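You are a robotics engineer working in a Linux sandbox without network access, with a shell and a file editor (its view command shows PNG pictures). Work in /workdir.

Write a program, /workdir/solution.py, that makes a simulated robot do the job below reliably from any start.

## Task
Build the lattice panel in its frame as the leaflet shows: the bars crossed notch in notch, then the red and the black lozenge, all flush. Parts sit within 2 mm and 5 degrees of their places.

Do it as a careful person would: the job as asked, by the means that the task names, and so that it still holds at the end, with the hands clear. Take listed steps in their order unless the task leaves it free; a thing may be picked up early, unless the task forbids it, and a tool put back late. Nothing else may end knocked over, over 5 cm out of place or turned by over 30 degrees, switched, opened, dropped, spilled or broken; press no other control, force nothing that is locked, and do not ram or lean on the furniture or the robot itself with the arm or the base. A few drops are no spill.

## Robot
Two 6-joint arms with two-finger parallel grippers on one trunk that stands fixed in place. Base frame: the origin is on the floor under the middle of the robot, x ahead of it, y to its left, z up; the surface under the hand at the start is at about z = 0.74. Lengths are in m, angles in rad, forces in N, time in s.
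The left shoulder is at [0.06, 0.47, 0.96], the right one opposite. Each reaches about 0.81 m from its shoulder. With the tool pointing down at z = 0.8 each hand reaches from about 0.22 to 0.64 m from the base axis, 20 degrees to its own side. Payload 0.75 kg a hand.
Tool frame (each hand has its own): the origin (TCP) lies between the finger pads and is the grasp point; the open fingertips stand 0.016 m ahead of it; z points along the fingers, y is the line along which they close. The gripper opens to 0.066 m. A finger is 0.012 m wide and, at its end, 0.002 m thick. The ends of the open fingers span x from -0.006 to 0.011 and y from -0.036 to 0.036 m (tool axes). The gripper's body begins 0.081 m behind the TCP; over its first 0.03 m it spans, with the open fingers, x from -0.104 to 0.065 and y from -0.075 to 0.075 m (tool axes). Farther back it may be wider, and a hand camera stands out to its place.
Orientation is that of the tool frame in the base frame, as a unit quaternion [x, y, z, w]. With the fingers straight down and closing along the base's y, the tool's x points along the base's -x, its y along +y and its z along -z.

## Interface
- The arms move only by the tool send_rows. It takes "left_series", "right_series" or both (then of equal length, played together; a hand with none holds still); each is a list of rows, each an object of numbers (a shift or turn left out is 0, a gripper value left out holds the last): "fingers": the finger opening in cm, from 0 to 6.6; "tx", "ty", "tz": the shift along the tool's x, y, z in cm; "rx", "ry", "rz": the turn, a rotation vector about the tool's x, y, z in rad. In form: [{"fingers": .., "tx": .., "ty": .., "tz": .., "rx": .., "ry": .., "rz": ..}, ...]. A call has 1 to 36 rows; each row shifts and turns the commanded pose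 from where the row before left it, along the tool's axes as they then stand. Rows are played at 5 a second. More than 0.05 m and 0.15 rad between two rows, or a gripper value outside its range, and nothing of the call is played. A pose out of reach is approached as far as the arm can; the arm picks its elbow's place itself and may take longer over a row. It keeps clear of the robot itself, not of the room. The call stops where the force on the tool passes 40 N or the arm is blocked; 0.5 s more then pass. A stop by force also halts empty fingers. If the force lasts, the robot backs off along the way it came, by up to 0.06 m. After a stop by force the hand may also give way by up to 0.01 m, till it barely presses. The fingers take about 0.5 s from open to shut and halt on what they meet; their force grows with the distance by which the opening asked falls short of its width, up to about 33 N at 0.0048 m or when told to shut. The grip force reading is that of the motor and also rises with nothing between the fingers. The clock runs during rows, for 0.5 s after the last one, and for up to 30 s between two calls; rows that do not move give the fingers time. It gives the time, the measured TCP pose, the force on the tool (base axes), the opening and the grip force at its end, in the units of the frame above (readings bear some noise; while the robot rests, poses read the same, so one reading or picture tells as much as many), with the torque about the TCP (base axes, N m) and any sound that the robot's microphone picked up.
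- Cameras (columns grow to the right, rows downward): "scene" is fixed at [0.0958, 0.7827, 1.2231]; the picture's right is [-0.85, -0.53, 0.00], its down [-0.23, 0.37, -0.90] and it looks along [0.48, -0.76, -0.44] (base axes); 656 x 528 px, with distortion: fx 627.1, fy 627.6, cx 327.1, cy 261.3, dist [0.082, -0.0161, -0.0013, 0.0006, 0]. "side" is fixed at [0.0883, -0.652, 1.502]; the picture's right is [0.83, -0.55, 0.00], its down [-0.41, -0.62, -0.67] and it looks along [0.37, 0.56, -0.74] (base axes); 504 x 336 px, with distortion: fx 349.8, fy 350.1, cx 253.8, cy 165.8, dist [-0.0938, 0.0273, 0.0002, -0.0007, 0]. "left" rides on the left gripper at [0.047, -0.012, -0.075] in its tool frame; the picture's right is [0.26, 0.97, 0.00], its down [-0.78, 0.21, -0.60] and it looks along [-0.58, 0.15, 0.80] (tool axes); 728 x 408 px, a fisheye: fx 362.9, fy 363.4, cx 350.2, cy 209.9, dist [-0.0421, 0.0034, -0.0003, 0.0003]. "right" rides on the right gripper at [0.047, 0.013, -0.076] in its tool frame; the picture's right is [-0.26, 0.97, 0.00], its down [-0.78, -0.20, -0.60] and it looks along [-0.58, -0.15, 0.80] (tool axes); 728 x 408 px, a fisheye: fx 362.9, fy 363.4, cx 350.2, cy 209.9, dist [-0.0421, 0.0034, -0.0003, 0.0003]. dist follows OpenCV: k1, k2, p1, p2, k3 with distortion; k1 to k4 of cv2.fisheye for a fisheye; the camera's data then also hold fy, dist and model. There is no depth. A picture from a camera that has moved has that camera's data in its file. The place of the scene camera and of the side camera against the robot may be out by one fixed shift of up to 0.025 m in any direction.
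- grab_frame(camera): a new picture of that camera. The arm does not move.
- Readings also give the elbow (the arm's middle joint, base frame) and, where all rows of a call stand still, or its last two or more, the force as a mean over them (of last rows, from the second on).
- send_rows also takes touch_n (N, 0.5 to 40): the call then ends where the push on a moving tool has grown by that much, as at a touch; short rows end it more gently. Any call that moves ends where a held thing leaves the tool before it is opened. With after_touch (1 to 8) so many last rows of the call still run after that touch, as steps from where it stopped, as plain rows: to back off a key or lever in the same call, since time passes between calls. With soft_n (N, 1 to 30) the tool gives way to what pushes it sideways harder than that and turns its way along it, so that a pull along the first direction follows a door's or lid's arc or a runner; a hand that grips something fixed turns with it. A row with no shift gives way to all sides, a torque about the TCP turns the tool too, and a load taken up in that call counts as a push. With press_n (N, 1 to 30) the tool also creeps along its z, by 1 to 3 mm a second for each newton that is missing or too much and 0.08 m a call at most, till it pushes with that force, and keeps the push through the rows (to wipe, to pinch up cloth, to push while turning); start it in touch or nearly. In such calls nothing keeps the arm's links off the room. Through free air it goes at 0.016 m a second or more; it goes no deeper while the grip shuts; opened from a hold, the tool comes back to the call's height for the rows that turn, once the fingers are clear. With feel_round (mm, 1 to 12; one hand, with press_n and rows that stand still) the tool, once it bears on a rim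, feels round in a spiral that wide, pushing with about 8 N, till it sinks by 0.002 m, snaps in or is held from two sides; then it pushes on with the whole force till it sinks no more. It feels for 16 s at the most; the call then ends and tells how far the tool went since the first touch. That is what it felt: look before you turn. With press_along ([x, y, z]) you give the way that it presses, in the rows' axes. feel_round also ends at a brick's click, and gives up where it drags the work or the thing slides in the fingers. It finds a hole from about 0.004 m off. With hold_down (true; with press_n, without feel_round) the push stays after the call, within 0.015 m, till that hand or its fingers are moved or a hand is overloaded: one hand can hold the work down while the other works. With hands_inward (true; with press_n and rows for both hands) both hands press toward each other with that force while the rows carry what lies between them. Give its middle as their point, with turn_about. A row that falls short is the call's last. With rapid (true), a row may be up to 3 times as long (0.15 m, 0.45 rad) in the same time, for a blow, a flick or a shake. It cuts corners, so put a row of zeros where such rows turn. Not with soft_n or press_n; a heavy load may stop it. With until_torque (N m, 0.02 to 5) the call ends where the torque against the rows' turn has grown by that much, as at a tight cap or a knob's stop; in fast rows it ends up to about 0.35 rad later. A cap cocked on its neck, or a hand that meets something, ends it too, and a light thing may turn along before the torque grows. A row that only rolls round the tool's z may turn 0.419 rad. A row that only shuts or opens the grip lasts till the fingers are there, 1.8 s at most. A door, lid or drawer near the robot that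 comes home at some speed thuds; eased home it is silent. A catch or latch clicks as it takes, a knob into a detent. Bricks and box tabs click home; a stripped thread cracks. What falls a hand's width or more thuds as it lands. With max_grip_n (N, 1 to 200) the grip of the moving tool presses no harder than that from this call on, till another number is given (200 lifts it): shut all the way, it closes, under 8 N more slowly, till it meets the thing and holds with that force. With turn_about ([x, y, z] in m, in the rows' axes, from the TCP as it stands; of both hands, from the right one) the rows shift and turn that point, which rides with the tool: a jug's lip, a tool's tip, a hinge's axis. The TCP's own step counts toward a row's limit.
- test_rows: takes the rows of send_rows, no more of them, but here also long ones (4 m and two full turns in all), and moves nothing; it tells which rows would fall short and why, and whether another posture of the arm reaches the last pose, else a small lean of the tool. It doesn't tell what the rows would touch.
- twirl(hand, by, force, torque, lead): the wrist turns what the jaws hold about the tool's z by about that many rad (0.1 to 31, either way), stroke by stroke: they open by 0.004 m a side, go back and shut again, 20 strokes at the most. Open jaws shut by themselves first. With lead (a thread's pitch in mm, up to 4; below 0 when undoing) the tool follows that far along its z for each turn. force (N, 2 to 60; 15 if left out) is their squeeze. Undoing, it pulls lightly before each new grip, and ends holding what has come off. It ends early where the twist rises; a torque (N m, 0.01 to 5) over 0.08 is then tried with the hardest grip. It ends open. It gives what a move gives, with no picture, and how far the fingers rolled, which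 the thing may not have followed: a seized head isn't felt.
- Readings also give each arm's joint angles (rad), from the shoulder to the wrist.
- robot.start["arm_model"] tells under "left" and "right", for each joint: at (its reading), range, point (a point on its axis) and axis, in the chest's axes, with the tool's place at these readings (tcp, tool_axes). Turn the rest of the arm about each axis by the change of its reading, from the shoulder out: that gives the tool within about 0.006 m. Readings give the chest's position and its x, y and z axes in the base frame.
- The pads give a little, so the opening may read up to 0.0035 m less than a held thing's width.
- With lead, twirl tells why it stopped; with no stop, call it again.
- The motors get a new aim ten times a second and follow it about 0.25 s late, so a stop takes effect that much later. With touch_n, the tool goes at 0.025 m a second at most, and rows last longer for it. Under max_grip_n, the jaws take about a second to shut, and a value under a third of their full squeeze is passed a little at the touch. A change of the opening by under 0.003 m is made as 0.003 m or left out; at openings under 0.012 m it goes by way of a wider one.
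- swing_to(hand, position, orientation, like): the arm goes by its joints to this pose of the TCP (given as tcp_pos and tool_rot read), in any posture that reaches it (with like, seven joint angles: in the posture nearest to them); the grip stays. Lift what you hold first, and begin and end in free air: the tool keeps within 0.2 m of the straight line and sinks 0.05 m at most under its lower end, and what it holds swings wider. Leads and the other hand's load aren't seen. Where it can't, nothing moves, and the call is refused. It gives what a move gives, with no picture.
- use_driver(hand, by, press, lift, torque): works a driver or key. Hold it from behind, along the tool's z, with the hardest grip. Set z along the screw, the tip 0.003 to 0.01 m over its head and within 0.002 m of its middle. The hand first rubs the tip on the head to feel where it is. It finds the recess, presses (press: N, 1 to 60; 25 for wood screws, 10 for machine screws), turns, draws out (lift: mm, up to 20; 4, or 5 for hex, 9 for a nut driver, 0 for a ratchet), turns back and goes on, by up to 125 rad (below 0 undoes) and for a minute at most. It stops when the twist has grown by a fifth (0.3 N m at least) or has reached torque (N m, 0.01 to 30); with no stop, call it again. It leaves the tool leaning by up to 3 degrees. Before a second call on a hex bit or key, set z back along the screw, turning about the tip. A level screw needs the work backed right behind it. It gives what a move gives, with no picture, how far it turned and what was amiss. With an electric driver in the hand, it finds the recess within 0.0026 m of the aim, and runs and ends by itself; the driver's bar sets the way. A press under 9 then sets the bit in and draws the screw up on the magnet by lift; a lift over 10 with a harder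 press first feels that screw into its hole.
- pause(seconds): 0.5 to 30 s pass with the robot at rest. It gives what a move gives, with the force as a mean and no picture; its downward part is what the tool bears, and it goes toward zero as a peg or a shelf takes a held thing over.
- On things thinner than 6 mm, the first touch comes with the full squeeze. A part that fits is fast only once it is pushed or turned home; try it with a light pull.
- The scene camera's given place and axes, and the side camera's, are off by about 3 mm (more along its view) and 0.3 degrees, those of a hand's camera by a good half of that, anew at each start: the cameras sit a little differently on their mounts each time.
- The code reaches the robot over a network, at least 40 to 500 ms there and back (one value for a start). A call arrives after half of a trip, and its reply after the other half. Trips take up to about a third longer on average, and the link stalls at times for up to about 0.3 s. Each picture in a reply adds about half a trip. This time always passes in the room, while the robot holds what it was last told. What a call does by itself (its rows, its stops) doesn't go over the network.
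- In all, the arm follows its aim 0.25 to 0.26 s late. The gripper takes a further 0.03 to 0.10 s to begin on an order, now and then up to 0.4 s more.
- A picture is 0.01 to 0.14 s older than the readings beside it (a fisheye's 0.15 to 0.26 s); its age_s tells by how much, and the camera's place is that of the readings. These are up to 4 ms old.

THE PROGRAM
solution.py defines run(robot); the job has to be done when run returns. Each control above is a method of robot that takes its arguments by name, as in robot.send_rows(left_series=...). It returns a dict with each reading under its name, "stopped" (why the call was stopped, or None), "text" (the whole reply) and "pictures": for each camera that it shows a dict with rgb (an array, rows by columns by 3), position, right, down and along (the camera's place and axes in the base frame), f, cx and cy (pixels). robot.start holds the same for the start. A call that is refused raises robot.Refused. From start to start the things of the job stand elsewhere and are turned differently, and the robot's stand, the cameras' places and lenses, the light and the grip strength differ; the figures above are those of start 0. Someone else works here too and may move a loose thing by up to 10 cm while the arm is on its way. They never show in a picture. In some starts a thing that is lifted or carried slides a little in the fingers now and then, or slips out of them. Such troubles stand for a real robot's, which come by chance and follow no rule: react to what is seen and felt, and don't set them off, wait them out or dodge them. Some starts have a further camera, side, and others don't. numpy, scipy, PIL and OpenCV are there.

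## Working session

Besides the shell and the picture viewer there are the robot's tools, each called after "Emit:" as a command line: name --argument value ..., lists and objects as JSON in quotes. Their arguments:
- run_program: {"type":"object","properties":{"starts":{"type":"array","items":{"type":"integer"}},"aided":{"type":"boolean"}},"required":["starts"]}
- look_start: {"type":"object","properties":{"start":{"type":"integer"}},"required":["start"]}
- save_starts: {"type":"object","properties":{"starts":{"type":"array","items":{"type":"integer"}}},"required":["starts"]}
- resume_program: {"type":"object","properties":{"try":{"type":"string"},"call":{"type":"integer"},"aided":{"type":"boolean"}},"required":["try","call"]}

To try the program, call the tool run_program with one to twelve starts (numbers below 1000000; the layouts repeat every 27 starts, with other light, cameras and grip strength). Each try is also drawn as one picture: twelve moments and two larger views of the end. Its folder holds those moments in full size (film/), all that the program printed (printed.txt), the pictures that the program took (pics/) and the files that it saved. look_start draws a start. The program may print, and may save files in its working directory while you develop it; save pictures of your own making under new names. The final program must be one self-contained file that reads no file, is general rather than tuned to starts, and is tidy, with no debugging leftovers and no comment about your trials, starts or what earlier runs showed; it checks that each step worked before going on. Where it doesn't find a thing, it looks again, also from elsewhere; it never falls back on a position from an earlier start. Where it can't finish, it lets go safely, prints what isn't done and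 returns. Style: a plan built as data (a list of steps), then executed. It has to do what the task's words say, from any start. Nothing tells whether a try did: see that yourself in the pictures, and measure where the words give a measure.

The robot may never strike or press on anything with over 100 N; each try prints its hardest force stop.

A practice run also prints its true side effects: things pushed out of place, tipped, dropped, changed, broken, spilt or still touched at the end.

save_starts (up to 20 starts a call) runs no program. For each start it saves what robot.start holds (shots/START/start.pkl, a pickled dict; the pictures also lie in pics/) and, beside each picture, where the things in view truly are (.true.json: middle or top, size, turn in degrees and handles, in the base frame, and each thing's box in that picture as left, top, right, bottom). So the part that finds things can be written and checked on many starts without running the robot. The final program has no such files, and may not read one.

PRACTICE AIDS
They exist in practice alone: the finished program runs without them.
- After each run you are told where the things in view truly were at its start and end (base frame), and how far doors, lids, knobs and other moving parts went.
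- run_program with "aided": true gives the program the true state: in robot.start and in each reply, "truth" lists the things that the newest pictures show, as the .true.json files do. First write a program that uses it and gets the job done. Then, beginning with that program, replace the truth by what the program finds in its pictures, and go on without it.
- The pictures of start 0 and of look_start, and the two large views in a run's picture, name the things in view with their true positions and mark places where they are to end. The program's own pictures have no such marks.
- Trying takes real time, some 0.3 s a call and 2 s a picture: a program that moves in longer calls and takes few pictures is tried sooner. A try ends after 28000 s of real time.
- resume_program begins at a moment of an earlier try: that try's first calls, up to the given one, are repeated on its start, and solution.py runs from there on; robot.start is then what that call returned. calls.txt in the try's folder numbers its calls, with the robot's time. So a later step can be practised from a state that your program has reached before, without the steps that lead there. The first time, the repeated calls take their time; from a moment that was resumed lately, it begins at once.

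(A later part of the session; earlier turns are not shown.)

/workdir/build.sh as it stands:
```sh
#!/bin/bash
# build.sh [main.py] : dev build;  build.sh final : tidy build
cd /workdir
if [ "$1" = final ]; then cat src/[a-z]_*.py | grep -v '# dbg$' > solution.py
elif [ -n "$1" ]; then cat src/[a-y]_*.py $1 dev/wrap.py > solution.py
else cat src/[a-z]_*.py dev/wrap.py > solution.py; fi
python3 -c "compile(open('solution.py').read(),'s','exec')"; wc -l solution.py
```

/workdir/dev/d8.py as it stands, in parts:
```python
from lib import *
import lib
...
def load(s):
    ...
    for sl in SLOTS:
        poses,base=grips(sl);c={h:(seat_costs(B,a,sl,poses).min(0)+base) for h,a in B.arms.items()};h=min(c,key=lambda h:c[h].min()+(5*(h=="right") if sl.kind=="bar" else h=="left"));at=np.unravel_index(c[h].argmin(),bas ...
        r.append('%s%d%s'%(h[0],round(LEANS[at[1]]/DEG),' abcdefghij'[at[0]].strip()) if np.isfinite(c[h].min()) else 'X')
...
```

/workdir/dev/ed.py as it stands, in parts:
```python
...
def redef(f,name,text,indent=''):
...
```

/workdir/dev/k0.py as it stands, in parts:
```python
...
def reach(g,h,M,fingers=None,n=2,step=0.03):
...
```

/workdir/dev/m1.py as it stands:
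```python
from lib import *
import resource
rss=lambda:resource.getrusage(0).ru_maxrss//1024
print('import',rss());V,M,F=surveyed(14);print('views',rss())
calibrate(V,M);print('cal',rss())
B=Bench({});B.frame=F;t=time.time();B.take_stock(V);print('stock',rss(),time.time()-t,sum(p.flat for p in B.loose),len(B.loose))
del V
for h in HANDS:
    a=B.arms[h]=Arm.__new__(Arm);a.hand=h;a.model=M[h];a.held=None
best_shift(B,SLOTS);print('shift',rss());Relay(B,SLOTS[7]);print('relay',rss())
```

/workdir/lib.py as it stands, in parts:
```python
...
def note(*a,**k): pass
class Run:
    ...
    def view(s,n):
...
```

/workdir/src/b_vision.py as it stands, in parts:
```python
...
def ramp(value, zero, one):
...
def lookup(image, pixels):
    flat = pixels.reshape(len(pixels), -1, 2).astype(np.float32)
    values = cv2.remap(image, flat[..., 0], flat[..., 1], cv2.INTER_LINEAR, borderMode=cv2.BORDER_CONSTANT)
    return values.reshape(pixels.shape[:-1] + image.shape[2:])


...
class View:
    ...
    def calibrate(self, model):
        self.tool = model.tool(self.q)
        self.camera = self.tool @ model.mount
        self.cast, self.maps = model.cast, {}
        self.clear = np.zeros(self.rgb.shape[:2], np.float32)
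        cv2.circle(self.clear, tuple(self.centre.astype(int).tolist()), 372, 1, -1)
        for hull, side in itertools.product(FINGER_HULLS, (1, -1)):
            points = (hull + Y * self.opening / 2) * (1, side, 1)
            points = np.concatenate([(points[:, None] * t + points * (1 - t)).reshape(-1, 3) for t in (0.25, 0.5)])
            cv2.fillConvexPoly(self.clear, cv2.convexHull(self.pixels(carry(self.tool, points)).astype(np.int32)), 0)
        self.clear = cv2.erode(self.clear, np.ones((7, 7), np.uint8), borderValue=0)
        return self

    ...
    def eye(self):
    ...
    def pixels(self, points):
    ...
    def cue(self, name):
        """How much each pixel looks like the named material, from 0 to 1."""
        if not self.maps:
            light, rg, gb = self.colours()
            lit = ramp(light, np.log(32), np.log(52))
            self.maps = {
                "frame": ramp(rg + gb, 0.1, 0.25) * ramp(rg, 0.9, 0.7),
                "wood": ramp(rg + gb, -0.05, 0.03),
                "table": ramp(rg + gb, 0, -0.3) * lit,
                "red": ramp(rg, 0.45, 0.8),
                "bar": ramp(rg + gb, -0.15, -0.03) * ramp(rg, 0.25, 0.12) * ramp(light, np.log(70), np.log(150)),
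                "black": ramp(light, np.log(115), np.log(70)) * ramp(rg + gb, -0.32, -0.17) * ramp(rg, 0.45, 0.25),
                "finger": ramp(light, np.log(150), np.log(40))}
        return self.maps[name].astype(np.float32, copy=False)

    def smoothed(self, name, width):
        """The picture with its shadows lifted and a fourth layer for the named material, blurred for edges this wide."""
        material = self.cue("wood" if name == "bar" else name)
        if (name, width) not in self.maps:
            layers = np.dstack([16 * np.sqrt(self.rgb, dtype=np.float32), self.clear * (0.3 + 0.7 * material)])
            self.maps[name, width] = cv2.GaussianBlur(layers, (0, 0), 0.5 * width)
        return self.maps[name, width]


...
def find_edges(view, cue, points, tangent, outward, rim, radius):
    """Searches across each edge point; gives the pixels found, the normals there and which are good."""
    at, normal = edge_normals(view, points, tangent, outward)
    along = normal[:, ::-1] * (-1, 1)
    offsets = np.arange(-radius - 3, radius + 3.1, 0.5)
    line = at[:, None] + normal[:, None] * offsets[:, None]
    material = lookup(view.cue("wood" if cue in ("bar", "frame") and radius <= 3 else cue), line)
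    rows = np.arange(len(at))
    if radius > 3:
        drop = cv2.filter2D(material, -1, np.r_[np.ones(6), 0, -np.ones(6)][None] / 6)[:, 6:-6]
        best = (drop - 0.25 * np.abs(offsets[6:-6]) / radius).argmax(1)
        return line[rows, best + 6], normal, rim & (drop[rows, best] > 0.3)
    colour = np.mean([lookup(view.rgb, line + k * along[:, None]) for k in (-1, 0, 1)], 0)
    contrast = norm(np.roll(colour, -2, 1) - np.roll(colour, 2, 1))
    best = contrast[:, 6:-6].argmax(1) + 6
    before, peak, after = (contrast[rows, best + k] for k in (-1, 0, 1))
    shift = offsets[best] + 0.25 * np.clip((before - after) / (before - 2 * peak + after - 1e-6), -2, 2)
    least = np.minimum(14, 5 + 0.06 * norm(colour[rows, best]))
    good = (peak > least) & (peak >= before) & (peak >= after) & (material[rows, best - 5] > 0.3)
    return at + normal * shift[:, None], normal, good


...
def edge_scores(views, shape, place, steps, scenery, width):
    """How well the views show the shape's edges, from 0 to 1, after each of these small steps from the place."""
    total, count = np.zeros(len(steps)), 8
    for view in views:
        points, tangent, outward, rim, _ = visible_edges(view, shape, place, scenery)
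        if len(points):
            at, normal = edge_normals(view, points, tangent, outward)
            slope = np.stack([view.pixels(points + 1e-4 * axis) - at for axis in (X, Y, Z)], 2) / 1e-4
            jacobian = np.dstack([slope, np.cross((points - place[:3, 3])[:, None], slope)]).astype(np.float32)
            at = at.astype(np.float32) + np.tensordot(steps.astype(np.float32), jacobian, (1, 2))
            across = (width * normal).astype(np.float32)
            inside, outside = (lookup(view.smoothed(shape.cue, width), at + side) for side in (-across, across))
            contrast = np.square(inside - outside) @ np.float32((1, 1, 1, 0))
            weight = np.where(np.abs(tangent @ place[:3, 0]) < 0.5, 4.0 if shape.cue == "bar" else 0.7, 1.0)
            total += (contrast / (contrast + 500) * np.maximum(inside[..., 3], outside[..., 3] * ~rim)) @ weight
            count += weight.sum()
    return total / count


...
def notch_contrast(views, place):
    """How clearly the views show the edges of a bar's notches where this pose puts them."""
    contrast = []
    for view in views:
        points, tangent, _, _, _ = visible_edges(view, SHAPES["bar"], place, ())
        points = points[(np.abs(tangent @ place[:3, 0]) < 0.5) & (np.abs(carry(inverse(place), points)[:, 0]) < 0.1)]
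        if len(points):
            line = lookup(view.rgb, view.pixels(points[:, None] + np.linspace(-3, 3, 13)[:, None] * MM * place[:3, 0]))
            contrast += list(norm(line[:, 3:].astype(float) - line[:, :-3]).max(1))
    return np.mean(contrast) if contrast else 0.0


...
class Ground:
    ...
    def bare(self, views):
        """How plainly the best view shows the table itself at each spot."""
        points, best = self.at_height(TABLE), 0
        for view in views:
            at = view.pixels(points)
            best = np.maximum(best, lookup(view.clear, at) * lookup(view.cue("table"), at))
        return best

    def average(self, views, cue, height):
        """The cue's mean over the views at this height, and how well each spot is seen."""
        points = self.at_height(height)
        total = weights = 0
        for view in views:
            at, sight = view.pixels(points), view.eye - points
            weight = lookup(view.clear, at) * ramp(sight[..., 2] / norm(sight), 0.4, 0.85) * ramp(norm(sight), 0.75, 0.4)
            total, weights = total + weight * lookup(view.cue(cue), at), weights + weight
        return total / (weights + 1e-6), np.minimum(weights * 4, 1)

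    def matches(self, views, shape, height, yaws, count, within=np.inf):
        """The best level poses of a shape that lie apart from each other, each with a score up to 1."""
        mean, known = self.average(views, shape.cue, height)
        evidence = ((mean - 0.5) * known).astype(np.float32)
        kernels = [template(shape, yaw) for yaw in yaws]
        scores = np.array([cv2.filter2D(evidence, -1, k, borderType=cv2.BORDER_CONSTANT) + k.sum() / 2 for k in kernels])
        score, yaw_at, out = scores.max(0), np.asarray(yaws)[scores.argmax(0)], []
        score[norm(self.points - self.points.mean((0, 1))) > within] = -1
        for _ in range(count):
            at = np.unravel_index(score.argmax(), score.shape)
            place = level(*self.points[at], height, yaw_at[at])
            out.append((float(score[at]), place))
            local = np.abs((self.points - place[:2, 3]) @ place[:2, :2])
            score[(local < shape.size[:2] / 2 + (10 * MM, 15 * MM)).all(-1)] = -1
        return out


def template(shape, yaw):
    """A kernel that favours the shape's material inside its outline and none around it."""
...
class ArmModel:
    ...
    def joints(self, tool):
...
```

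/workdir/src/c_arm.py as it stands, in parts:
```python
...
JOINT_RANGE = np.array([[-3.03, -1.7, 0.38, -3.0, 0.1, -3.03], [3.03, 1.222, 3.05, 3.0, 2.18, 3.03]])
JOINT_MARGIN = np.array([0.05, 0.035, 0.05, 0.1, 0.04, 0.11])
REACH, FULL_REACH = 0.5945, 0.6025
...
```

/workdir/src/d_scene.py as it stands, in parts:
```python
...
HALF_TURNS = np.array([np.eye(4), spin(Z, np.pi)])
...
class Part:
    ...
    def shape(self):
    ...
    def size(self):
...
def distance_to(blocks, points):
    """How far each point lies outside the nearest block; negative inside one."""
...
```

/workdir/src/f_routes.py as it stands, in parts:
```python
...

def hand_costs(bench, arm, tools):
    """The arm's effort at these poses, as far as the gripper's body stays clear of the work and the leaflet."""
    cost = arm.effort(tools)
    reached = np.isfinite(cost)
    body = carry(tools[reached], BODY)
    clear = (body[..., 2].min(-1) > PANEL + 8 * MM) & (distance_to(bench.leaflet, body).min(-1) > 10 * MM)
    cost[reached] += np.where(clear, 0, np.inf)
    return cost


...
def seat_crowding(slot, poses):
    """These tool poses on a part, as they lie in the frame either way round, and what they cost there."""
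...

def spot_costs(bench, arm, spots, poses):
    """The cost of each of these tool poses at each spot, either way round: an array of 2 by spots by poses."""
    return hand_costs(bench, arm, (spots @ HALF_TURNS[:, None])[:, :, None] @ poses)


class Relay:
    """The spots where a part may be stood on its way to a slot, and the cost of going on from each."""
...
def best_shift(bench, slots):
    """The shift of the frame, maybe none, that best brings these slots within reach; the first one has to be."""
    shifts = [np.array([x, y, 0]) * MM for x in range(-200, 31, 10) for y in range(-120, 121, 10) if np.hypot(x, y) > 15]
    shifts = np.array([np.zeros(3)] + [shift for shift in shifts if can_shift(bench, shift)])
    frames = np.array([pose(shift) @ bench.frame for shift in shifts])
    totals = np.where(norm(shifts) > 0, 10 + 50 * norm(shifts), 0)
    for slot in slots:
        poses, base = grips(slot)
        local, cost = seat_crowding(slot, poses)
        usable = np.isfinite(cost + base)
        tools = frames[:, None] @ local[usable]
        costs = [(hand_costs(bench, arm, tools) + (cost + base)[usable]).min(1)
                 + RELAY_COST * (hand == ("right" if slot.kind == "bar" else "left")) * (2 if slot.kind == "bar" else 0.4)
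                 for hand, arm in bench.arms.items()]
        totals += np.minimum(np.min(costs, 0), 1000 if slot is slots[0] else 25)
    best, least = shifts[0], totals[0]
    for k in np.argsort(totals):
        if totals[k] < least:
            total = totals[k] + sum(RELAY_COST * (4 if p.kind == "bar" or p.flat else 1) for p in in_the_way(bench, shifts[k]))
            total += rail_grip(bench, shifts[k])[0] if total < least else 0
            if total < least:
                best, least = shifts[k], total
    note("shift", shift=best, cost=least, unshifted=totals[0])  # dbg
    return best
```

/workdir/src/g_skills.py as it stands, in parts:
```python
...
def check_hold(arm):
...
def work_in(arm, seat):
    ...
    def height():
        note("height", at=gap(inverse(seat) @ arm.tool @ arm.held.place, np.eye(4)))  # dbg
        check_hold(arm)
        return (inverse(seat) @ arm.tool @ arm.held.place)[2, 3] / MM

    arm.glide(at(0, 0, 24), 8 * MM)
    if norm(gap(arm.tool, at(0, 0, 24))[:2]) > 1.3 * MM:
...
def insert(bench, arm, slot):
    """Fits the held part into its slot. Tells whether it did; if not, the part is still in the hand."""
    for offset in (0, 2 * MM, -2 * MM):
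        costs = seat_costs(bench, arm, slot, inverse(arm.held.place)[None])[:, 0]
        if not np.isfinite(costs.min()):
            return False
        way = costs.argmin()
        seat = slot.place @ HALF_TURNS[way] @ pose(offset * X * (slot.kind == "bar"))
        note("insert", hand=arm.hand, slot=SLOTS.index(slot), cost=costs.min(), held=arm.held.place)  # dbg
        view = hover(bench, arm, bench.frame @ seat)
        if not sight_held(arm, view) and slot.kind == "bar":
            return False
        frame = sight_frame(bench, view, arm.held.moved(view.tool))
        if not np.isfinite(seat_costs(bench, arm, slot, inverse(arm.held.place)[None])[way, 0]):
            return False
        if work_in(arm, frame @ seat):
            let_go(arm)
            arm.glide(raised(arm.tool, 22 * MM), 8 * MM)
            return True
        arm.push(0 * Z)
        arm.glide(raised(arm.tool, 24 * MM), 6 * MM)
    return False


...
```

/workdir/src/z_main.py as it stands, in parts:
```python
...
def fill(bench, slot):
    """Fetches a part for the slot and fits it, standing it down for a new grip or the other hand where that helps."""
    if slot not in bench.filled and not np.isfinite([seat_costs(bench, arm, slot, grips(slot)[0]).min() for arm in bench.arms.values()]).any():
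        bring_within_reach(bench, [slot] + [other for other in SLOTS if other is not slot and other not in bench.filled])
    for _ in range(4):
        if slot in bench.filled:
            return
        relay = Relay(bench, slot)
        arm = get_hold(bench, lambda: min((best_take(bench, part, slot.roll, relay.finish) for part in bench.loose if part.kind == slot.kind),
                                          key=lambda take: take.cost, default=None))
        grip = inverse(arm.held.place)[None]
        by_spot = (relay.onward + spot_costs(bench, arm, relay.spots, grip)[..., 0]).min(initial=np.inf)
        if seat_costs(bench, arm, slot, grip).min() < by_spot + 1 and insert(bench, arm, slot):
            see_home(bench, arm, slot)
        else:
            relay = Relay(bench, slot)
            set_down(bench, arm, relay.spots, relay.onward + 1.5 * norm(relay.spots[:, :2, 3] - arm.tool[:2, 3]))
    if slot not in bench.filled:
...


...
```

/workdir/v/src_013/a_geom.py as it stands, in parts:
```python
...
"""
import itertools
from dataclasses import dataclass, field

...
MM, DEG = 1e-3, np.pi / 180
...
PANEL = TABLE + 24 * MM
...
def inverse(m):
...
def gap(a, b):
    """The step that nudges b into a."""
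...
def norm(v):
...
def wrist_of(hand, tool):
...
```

```bash
cd /workdir && cat > dev/tmp.py <<'EOF'
from dev.ed import *
sub('a','import itertools\n','import functools\nimport itertools\n')
sub('b','return values.reshape(pixels.shape[:-1] + image.shape[2:])','return values.reshape(pixels.shape[:-1] + image.shape[2:]).astype(np.float32)')
sub('b','self.clear = np.zeros(self.rgb.shape[:2], np.float32)','self.clear = np.zeros(self.rgb.shape[:2], np.uint8)')
sub('b','looks like the named material, from 0 to 1."""','looks like the named material, from 0 to 255."""')
sub('b','            self.maps = {\n','            likeness = {\n')
sub('b','''        return self.maps[name].astype(np.float32, copy=False)
''','''            self.maps = {material: (255 * layer).astype(np.uint8) for material, layer in likeness.items()}
        return self.maps[name]

    def likeness(self, name, pixels):
        return lookup(self.cue(name), pixels) / 255
''')
redef('b','smoothed','''
    @functools.lru_cache(maxsize=12)
    def smoothed(self, name, width):
        """The picture with its shadows lifted and a fourth layer for the named material, blurred for edges this wide."""
        material = self.clear * (76 + 0.7 * self.cue("wood" if name == "bar" else name).astype(np.float32))
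        layers = np.dstack([15.9 * np.sqrt(self.rgb, dtype=np.float32), material])
        return cv2.GaussianBlur(layers, (0, 0), 0.5 * width).round().astype(np.uint8)
''','    ')
sub('b','lookup(view.cue("wood" if cue in ("bar", "frame") and radius <= 3 else cue), line)','view.likeness("wood" if cue in ("bar", "frame") and radius <= 3 else cue, line)')
sub('b','np.maximum(inside[..., 3], outside[..., 3] * ~rim)) @ weight','np.maximum(inside[..., 3], outside[..., 3] * ~rim)) @ weight / 255')
sub('b','lookup(view.cue("table"), at)','view.likeness("table", at)')
sub('b','lookup(view.cue(cue), at)','view.likeness(cue, at)')
sub('b','line[:, 3:].astype(float) - line','line[:, 3:] - line')
EOF
./r dev/tmp.py; grep -n "cue(" src/*.py | cut -c1-150; ./r dev/m1.py; ./r dev/l1.py 019_start0 42 106 | cut -c1-150;  ./r dev/l1.py 019_start0 195 222 -f | cut -c1-150
```

```text
src/b_vision.py:142:    def cue(self, name):
src/b_vision.py:159:        return lookup(self.cue(name), pixels) / 255
src/b_vision.py:164:        material = self.clear * (76 + 0.7 * self.cue("wood" if name == "bar" else name).astype(np.float32))
import 85
views 113
cal 225
stock 371 12.15525770187378 1 18
shift 371
relay 471
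43 0s cal 17 (484 -1 764|1)
43 0s stock bar2(456 290 756|175) bar2(458 324 756|175) bar2(461 357 755|175) bar0(448 187 755|176) bar0(453 256 755|175) bar0(567 423 749|178) red0(3
43 0s step == bring the frame within reach
43 0s shift [0. 0. 0.] 16.8 16.8
43 0s step == fit lower bar 1
43 0s pick left bar (448 187 755|176) tip [12.  0. -6.] lean -35 cost 3.0 open 23
46 0s loose sup 0.80 score 0.23 [-0.8 -0.4 -1.1  0.1  0.2 -0.3] (0, 0)
48 161s reach [-0.2  0.6 -0.4 -0.  -0.2 -0.1]
51 0s held sup 0.94 tries [94. 94.] [-0.3  0.   0.1  0.4  0.2 -0. ]
51 0s set_down left(682 240 750|-60)
53 0s held sup 0.94 tries [94. 94.] [ 0.4  0.1 -0.4  0.2  0.   0. ]
57 181s left [-2.6  0.2 -1.8  0.3  0.9 -0.5]
58 183s pick left bar (680 242 750|-60) tip [-12.  -0.  -6.] lean 35 cost 2.3 open 23
60 0s loose sup 0.83 score 0.32 [-2.7  3.2 -1.2  0.2  0.1  0.3] (0, 0)
62 192s reach [ 0.6  0.6 -0.5  0.1  0.2 -0.3]
65 0s held sup 0.77 tries [77. 94.] [ 0.3 -0.1 -0.4 -0.   0.5  0.2]
65 0s insert left slot 0 cost 0.7 lean 35
67 0s held sup 0.81 tries [81. 81.] [ 0.2 -0.  -0.1  0.4 -0.1  0.3]
67 0s frame sup 0.94 seen 0.38 [ 0.  -0.7 -0.2 -0.   0.1  0.1]
67 0s set_down left(682 240 750|-60)
69 0s held sup 0.79 tries [79. 79.] [ 0.1 -0.1 -0.  -0.1  0.   0.1]
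73 212s left [ 0.2 -0.6 -0.9  0.4  0.4 -0.4]
74 214s pick left bar (681 239 750|-60) tip [-12.  -0.  -6.] lean 35 cost 2.3 open 23
76 0s loose sup 0.83 score 0.33 [ 0.   0.3 -1.2  0.3 -0.   0.1] (0, 0)
78 223s reach [ 1.   1.6  2.9  0.4 -0.2  0.2]
82 0s held sup 0.98 tries [98. 98.] [ 0.2  0.   0.  -0.1 -0.1 -0. ]
82 0s insert left slot 0 cost 0.7 lean 35
84 0s held sup 0.92 tries [92. 92.] [ 0.4  0.1 -0.   0.3 -0.3  0. ]
84 0s frame sup 0.93 seen 0.38 [-0.  -0.4 -0.3 -0.   0.1 -0. ]
84 0s set_down left(682 240 750|-60)
86 0s held sup 0.98 tries [98. 98.] [ 0.4  0.1 -0.2  0.  -0.1  0. ]
90 244s left [-0.3 -0.6 -1.6  0.5  0.5 -0.4]
91 246s pick left bar (681 239 750|-60) tip [-12.  -0.  -6.] lean 35 cost 2.3 open 23
93 0s loose sup 0.83 score 0.34 [-0.1  0.5 -1.2  0.2  0.   0.3] (0, 0)
95 255s reach [ 0.7 -0.  -0.2 -0.2  0.1  0. ]
98 0s held sup 1.00 tries [100. 100.] [ 0.1  0.  -0.5  0.  -0.3 -0. ]
98 0s set_down left(698 260 750|-45)
100 0s held sup 1.00 tries [100. 100.] [ 0.3  0.1 -0.2 -0.3 -0.  -0. ]
104 270s left [-0.3 -0.7 -2.1  0.3  0.2 -0.2]
105 272s trouble == the part does not go in
196 451s follow left n=12 miss [-0.1 -0.3 -0.3 -0.1  0.   0.2] w=7.2 F=[ 0.4  0.9 -1.9](686 292 836|134)
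197 0s held sup 1.00 tries [100. 100.] [ 0.2  0.1 -0.3 -0.  -0.2 -0.1]
197 0s insert left slot 0 cost 0.7 lean 35
198 454s follow left n=10 miss [-1.8 -1.3  1.6  0.2  0.  -0.2] w=7.2 F=[-7.2  5.7  0.2](540 14 838|91)
199 0s held sup 0.96 tries [96. 96.] [ 0.1  0.1  0.   0.2  0.  -0.1]
199 0s frame sup 0.94 seen 0.39 [-0.  -0.2 -0.  -0.   0.1  0. ]
200 457s follow left n=10 miss [-0.9 -1.1 -0.3  0.2  0.1  0. ] w=7.2 F=[-6.5  4.6  1.6](541 14 788|91)
201 458s follow left n=1 miss [-0.4 -1.   0.4 -0.1 -0.1 -0.1] w=7.2 F=[ 7.  -4.6 -1.5](541 14 788|91)
201 458s height [ 1.  -0.5 23.4  0.1 -0.1 -0.1]
202 460s follow left n=4 miss [ 1.4 -2.5  6.2 -0.5 -0.3  0.2] w=7.2 F=[-7.2  3.9  5.6](543 13 783|91)
202 460s height [ 2.6  1.4 18.3  0.2 -0.5  0.2]
203 464s follow left n=12 miss [ 0.1 -0.8  3.   0.2 -0.1  0.1] w=7.2 F=[-7.6  5.9  0.8](541 15 779|91)
203 464s height [ 0.8  0.1 14.3  0.1  0.2  0.1]
204 465s follow left n=4 miss [ 1.3 -3.6  9.7 -0.9 -0.2 -0. ] w=7.2 F=[-2.4  3.9  7.3](543 12 772|91)
205 467s height [ 3.9  0.6  7.5  1.3  0.7 -0.7]
207 471s height [ 2.4 -0.2  6.1  2.7  4.6 -1.5]
209 475s height [ 0.7 -0.5  4.8  4.1  7.7 -1.4]
211 479s follow left n=5 miss [ 0.9 -1.   0.5 -0.2 -0.  -0.1] w=16.2 F=[ 2.1 -0.9 -2.3](543 10 799|87)
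212 484s follow left n=22 miss [ 0.5 -1.3  1.1 -0.4  0.3 -0.1] w=65.7 F=[ 4.8 -7.7 -2.1](468 9 830|-179)
213 0s frame sup 0.94 seen 0.38 [-0.5  0.1  0.4 -0.   0.1 -0.4]
213 0s slot sup [27. 40. 55.] seen 0.00 ends [20.1 -0.6]
214 489s follow left n=16 miss [ 1.2 -2.1 -1.1 -0.2 -0.1 -0.2] w=65.7 F=[ 0.8 -0.6 -3.4](251 417 1058|179)
215 493s follow right n=16 miss [-1.2 -0.9 -0.   0.1  0.4 -0. ] w=0.0 F=[-5.1 -5.8  0.7](540 -81 809|179)
216 495s follow right n=5 miss [-1.4 -0.6 -1.  -0.4  0.3  0. ] w=0.0 F=[-2.8 -2.6  2. ](540 -80 782|-179)
217 497s follow right n=2 miss [ 0.5  0.1  1.2  0.3 -0.3  0.1] w=0.0 F=[-3.7 -2.6  3.5](542 -80 780|-179)
218 498s pressed {'height': np.float64(-0.9199589768423833)}
220 501s follow right n=3 miss [-0.2 -0.2 -0.2  0.   0.  -0.1] w=0.0 F=[ 2.7  1.6 -2.6](541 -81 795|178)
221 505s follow right n=18 miss [-0.  -1.3  0.4  0.   0.2  0.2] w=0.0 F=[ 0.6  0.5 -2. ](249 -421 1060|-179)
222 509s follow left n=16 miss [-0.7 -1.  -0.1  0.   0.4 -0.5] w=65.7 F=[-3.7  4.7  0.9](467 9 829|179)
```

```bash
cd /workdir && cat > dev/tmp.py <<'EOF'
from dev.ed import *
redef('c','effort','''
    def effort(self, tools, spare=1.0):
        """How awkward each of these tool poses is for the arm; infinite where it is out of reach.

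        Plans keep the whole margin to the arm's limits to spare, so that carrying them out may use some of it.
        """
        q, stretch = self.model.joints(tools), norm(wrist_of(self.hand, tools))
        low, high = JOINT_RANGE + np.outer((spare, -spare), JOINT_MARGIN)
        within = (stretch < FULL_REACH - spare * (FULL_REACH - REACH)) & ((q > low) & (q < high)).all(-1)
        cost = (ramp(stretch, REACH - 0.025, REACH) ** 2 + 0.4 * ramp(q[..., 1], 1.12, 1.19) ** 2
                + 2 * ramp(q[..., 4], 0.6, 0.14) ** 2 + ramp(np.abs(q[..., 3]), 1.0, 2.5) + (q[..., 5] / 3) ** 4
                + 0.4 * ramp(tools[..., 1, 1], 0.3, -1))
        return np.where(within, cost, np.inf)
''','    ')
sub('f','def hand_costs(bench, arm, tools):','def hand_costs(bench, arm, tools, spare=1.0):')
sub('f','cost = arm.effort(tools)\n    reached','cost = arm.effort(tools, spare)\n    reached')
sub('f','clear = (body[..., 2].min(-1) > PANEL + 8 * MM) & (distance_to(bench.leaflet, body).min(-1) > 10 * MM)',
        'clear = np.minimum(body[..., 2] - PANEL, distance_to(bench.leaflet, body)).min(-1) > (4 + 6 * spare) * MM')
redef('f','seat_costs','''
def seat_costs(bench, arm, slot, poses, spare=1.0):
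    local, cost = seat_crowding(slot, poses)
    return cost + hand_costs(bench, arm, bench.frame @ local, spare)


def held_seat_costs(bench, arm, slot):
    """The cost of putting the held part into the slot, either way round."""
    return seat_costs(bench, arm, slot, inverse(arm.held.place)[None], 0.25)[:, 0]
''')
redef('f','spot_costs','''
def spot_costs(bench, arm, spots, poses):
    """The cost of each of these tool poses at each spot, either way round: an array of 2 by spots by poses."""
    places = spots @ HALF_TURNS[:, None]
    return np.stack([hand_costs(bench, arm, places @ grip) for grip in poses], -1)
''')
sub('g','costs = seat_costs(bench, arm, slot, inverse(arm.held.place)[None])[:, 0]','costs = held_seat_costs(bench, arm, slot)')
sub('g','seat_costs(bench, arm, slot, inverse(arm.held.place)[None])[way, 0]','held_seat_costs(bench, arm, slot)[way]')
sub('z','seat_costs(bench, arm, slot, grip).min() < by_spot + 1','held_seat_costs(bench, arm, slot).min() < by_spot + 1')
sub('f','costs = [(hand_costs(bench, arm, tools) + (cost + base)[usable]).min(1)\n','costs = [2 * (hand_costs(bench, arm, tools) + (cost + base)[usable]).min(1)\n')
sub('b','''        kernels = [template(shape, yaw) for yaw in yaws]
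        scores = np.array([cv2.filter2D(evidence, -1, k, borderType=cv2.BORDER_CONSTANT) + k.sum() / 2 for k in kernels])
        score, yaw_at, out = scores.max(0), np.asarray(yaws)[scores.argmax(0)], []
''','''        score, yaw_at, out = np.full(evidence.shape, -1.0), np.zeros(evidence.shape), []
        for yaw in yaws:
            kernel = template(shape, yaw)
            match = cv2.filter2D(evidence, -1, kernel, borderType=cv2.BORDER_CONSTANT) + kernel.sum() / 2
            score, yaw_at = np.maximum(match, score), np.where(match > score, yaw, yaw_at)
''')
sub('g','''        note("height", at=gap(inverse(seat) @ arm.tool @ arm.held.place, np.eye(4)))  # dbg
        check_hold(arm)
        return (inverse(seat) @ arm.tool @ arm.held.place)[2, 3] / MM
''','''        note("height", at=gap(inverse(seat) @ arm.tool @ arm.held.place, np.eye(4)))  # dbg
        check_hold(arm)
        place = inverse(seat) @ arm.tool @ arm.held.place
        return (place[2, 3] + max(0.0, abs(place[2, 0]) - 1 * DEG) * arm.held.size[0] / 2) / MM
''')
EOF
./r dev/tmp.py; ./r dev/m1.py;  ./r dev/d8.py 0 1 2 3 5 6 8 9 11 13 14 15 16 18 19 20 22 23 24 26; ./r dev/l1.py 019_start26 56 64 -f | cut -c1-150
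```

```text
import 85
views 113
cal 201
stock 245 13.160491466522217 1 18
shift 245
relay 245
0 t1.1 F(484,-1) shift(-80,10) 23<26 blk 0 grip 0.2 l10 l0 l0 l25 l15 l15 l5 r0 r5 r10 l10 l0 r0 r0 r15 r0 r20 r0
1 t1.3 F(597,94) shift(-140,-40) 40<1153 blk 2 grip 0.3 l10 l0 l0 l25 l15 l15 l0 l5 r20 r25 l10 l0 r0 r0 r35b r15 l0 r15
2 t2.2 F(530,-43) shift(-150,10) 32<1063 blk 1 grip 0.3 l15 l5 l0 r15 l15 l15 r-5 r0 r0 r0 l15 l0 r0 r0 r5 r0 r10 r0
3 t2.0 F(495,91) shift(-110,-40) 30<48 blk 2 grip 0.3 l0 l0 l0 l15 l15 l15 l0 r-5 r10 r15 l0 l0 r0 r0 r20 r0 l0 r10
5 t1.4 F(494,152) shift(-40,10) 28<43 blk 0 grip 0.3 l0 l0 l0 l15 l15 l15 l0 l0 l0 l0 l0 l0 l0 l0 l10 l0 l0 l0
6 t1.8 F(455,15) shift(0,0) 15<15 blk 0 l25 l10 l0 l35 l15 l15 l10 r-5 r15 r15 l20 l0 r0 r0 r25 r5 l0 r10
8 t1.9 F(534,43) shift(-120,-10) 35<1060 blk 1 grip 0.4 l10 l0 l0 l15 l15 l15 l0 r-5 r10 r15 l10 l0 r0 r0 r20 r0 l0 r10
9 t1.5 F(501,141) shift(-50,30) 28<60 blk 0 grip 0.2 l0 l0 l0 l15 l15 l15 l0 l0 l0 l0 l0 l0 l0 l0 l0 l0 l0 l0
11 t1.2 F(468,54) shift(-60,-20) 22<22 blk 0 grip 0.2 l5 l0 l0 l15 l15 l15 l0 r0 r10 r15 l5 l0 r0 r0 r20 r0 l0 r5
13 t1.3 F(414,6) shift(0,0) 10<10 blk 0 l15 l5 l0 l35 l15 l15 l5 r0 r10 r10 l10 l0 r0 r0 r20 r0 r20 r0
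14 t2.1 F(498,-12) shift(-100,30) 24<35 blk 0 grip 0.3 l10 l0 l0 l15 l15 l15 l0 r0 r5 r10 l10 l0 r0 r0 r15 r0 r25 r5
15 t2.2 F(503,93) shift(-130,-30) 26<51 blk 0 grip 0.2 l0 l0 l0 l15 l15 l15 l0 r-5 r10 r20 l0 l0 r0 r0 r20 r0 l0 r15
16 t2.2 F(495,3) shift(-110,10) 25<27 blk 1 grip 0.1 l5 l0 l0 l20 l15 l15 l0 r0 r5 r5 l5 l0 r0 r0 r15 r0 r20 r0
18 t2.9 F(521,60) shift(-110,-30) 30<1048 blk 2 grip 0.3 l10 l0 l0 l15 l15 l15 l0 r0 r10 r15 l10 l0 r0 r0 r20 r0 l0 r10
19 t1.4 F(492,51) shift(-90,-10) 24<41 blk 0 grip 0.5 l5 l0 l0 l15 l15 l15 l0 r0 r15 r15 l5 l0 r0 r0 r20 r5 l0 r5
20 t2.3 F(469,98) shift(-90,0) 30<41 blk 1 grip 0.6 l0 l0 l0 l15 l15 l15 l0 l0 r20 l0 l0 l0 r0 r-10 l0 r10 l0 r20
22 t2.4 F(474,161) shift(-10,20) 26<41 blk 0 grip 0.3 l0 l0 l0 l15 l15 l15 l0 l0 l0 l0 l0 l0 l0 l0 l10 l0 l0 l0
23 t1.2 F(491,-63) shift(-140,10) 28<54 blk 0 grip 0.3 l15 l5 l0 r15 l15 l15 r0 r0 r0 r0 r0 r-10 r0 r0 r0 r0 r0 r0
24 t1.9 F(538,-31) shift(-140,10) 31<1069 blk 1 grip 0.6 l20 l5 l0 l35 l15 l15 l5 r0 r0 r0 l15 l0 r0 r0 r10 r0 r15 r0
26 t1.3 F(546,-41) shift(-100,40) 31<1080 blk 0 grip 0.6 l25 l10 l0 l35f l15 l15 l10 r0 r10 r10 l20 l0 r0 r0 r20 r0 r20 r5
56 0s frame sup 0.96 seen 0.69 [-0.1 -0.   0.1  0.  -0.  -0.3]
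56 0s step == fit lower bar 1
56 0s pick left bar (612 166 755|179) tip [12.  0. -6.] lean -25 cost 1.1 open 23
57 186s follow left n=9 miss [ 0.4 -0.8  1.8  0.2 -0.  -0.3] w=65.8 F=[-0.4 -0.5  1.4](478 167 809|178)
58 0s loose sup 0.91 score 0.34 [ 1.3 -0.7 -0.4 -0.1 -0.  -0. ] (0, 0)
59 190s follow left n=10 miss [-0.1 -0.8  0.7 -0.1  0.1  0. ] w=23.0 F=[-4.6  3.2  0.9](598 165 781|179)
60 192s follow left n=5 miss [-0.3 -0.2  0.7 -0.1  0.  -0.2] w=23.0 F=[-0.7 -0.7  2.2](598 165 765|178)
60 192s reach [ 0.3  0.2  0.7  0.1 -0.  -0.2]
62 198s follow left n=11 miss [ 0.1  0.8 -0.3  0.2  0.1  0.3] w=6.9 F=[ 1.5 -1.8 -2.1](598 167 835|179)
63 0s held sup 1.00 tries [ 20. 100.] [  1.2  -0.  -12.8   0.3  14.4  -0.2]
63 0s insert left slot 0 cost 3.3 lean 39
64 204s follow left n=20 miss [ 0.4  0.5 -0.3  0.1 -0.3 -0. ] w=6.9 F=[0.6 0.  1.4](515 16 844|93)
```

```bash
cd /workdir && ./build.sh
```

```text
1865 solution.py
```

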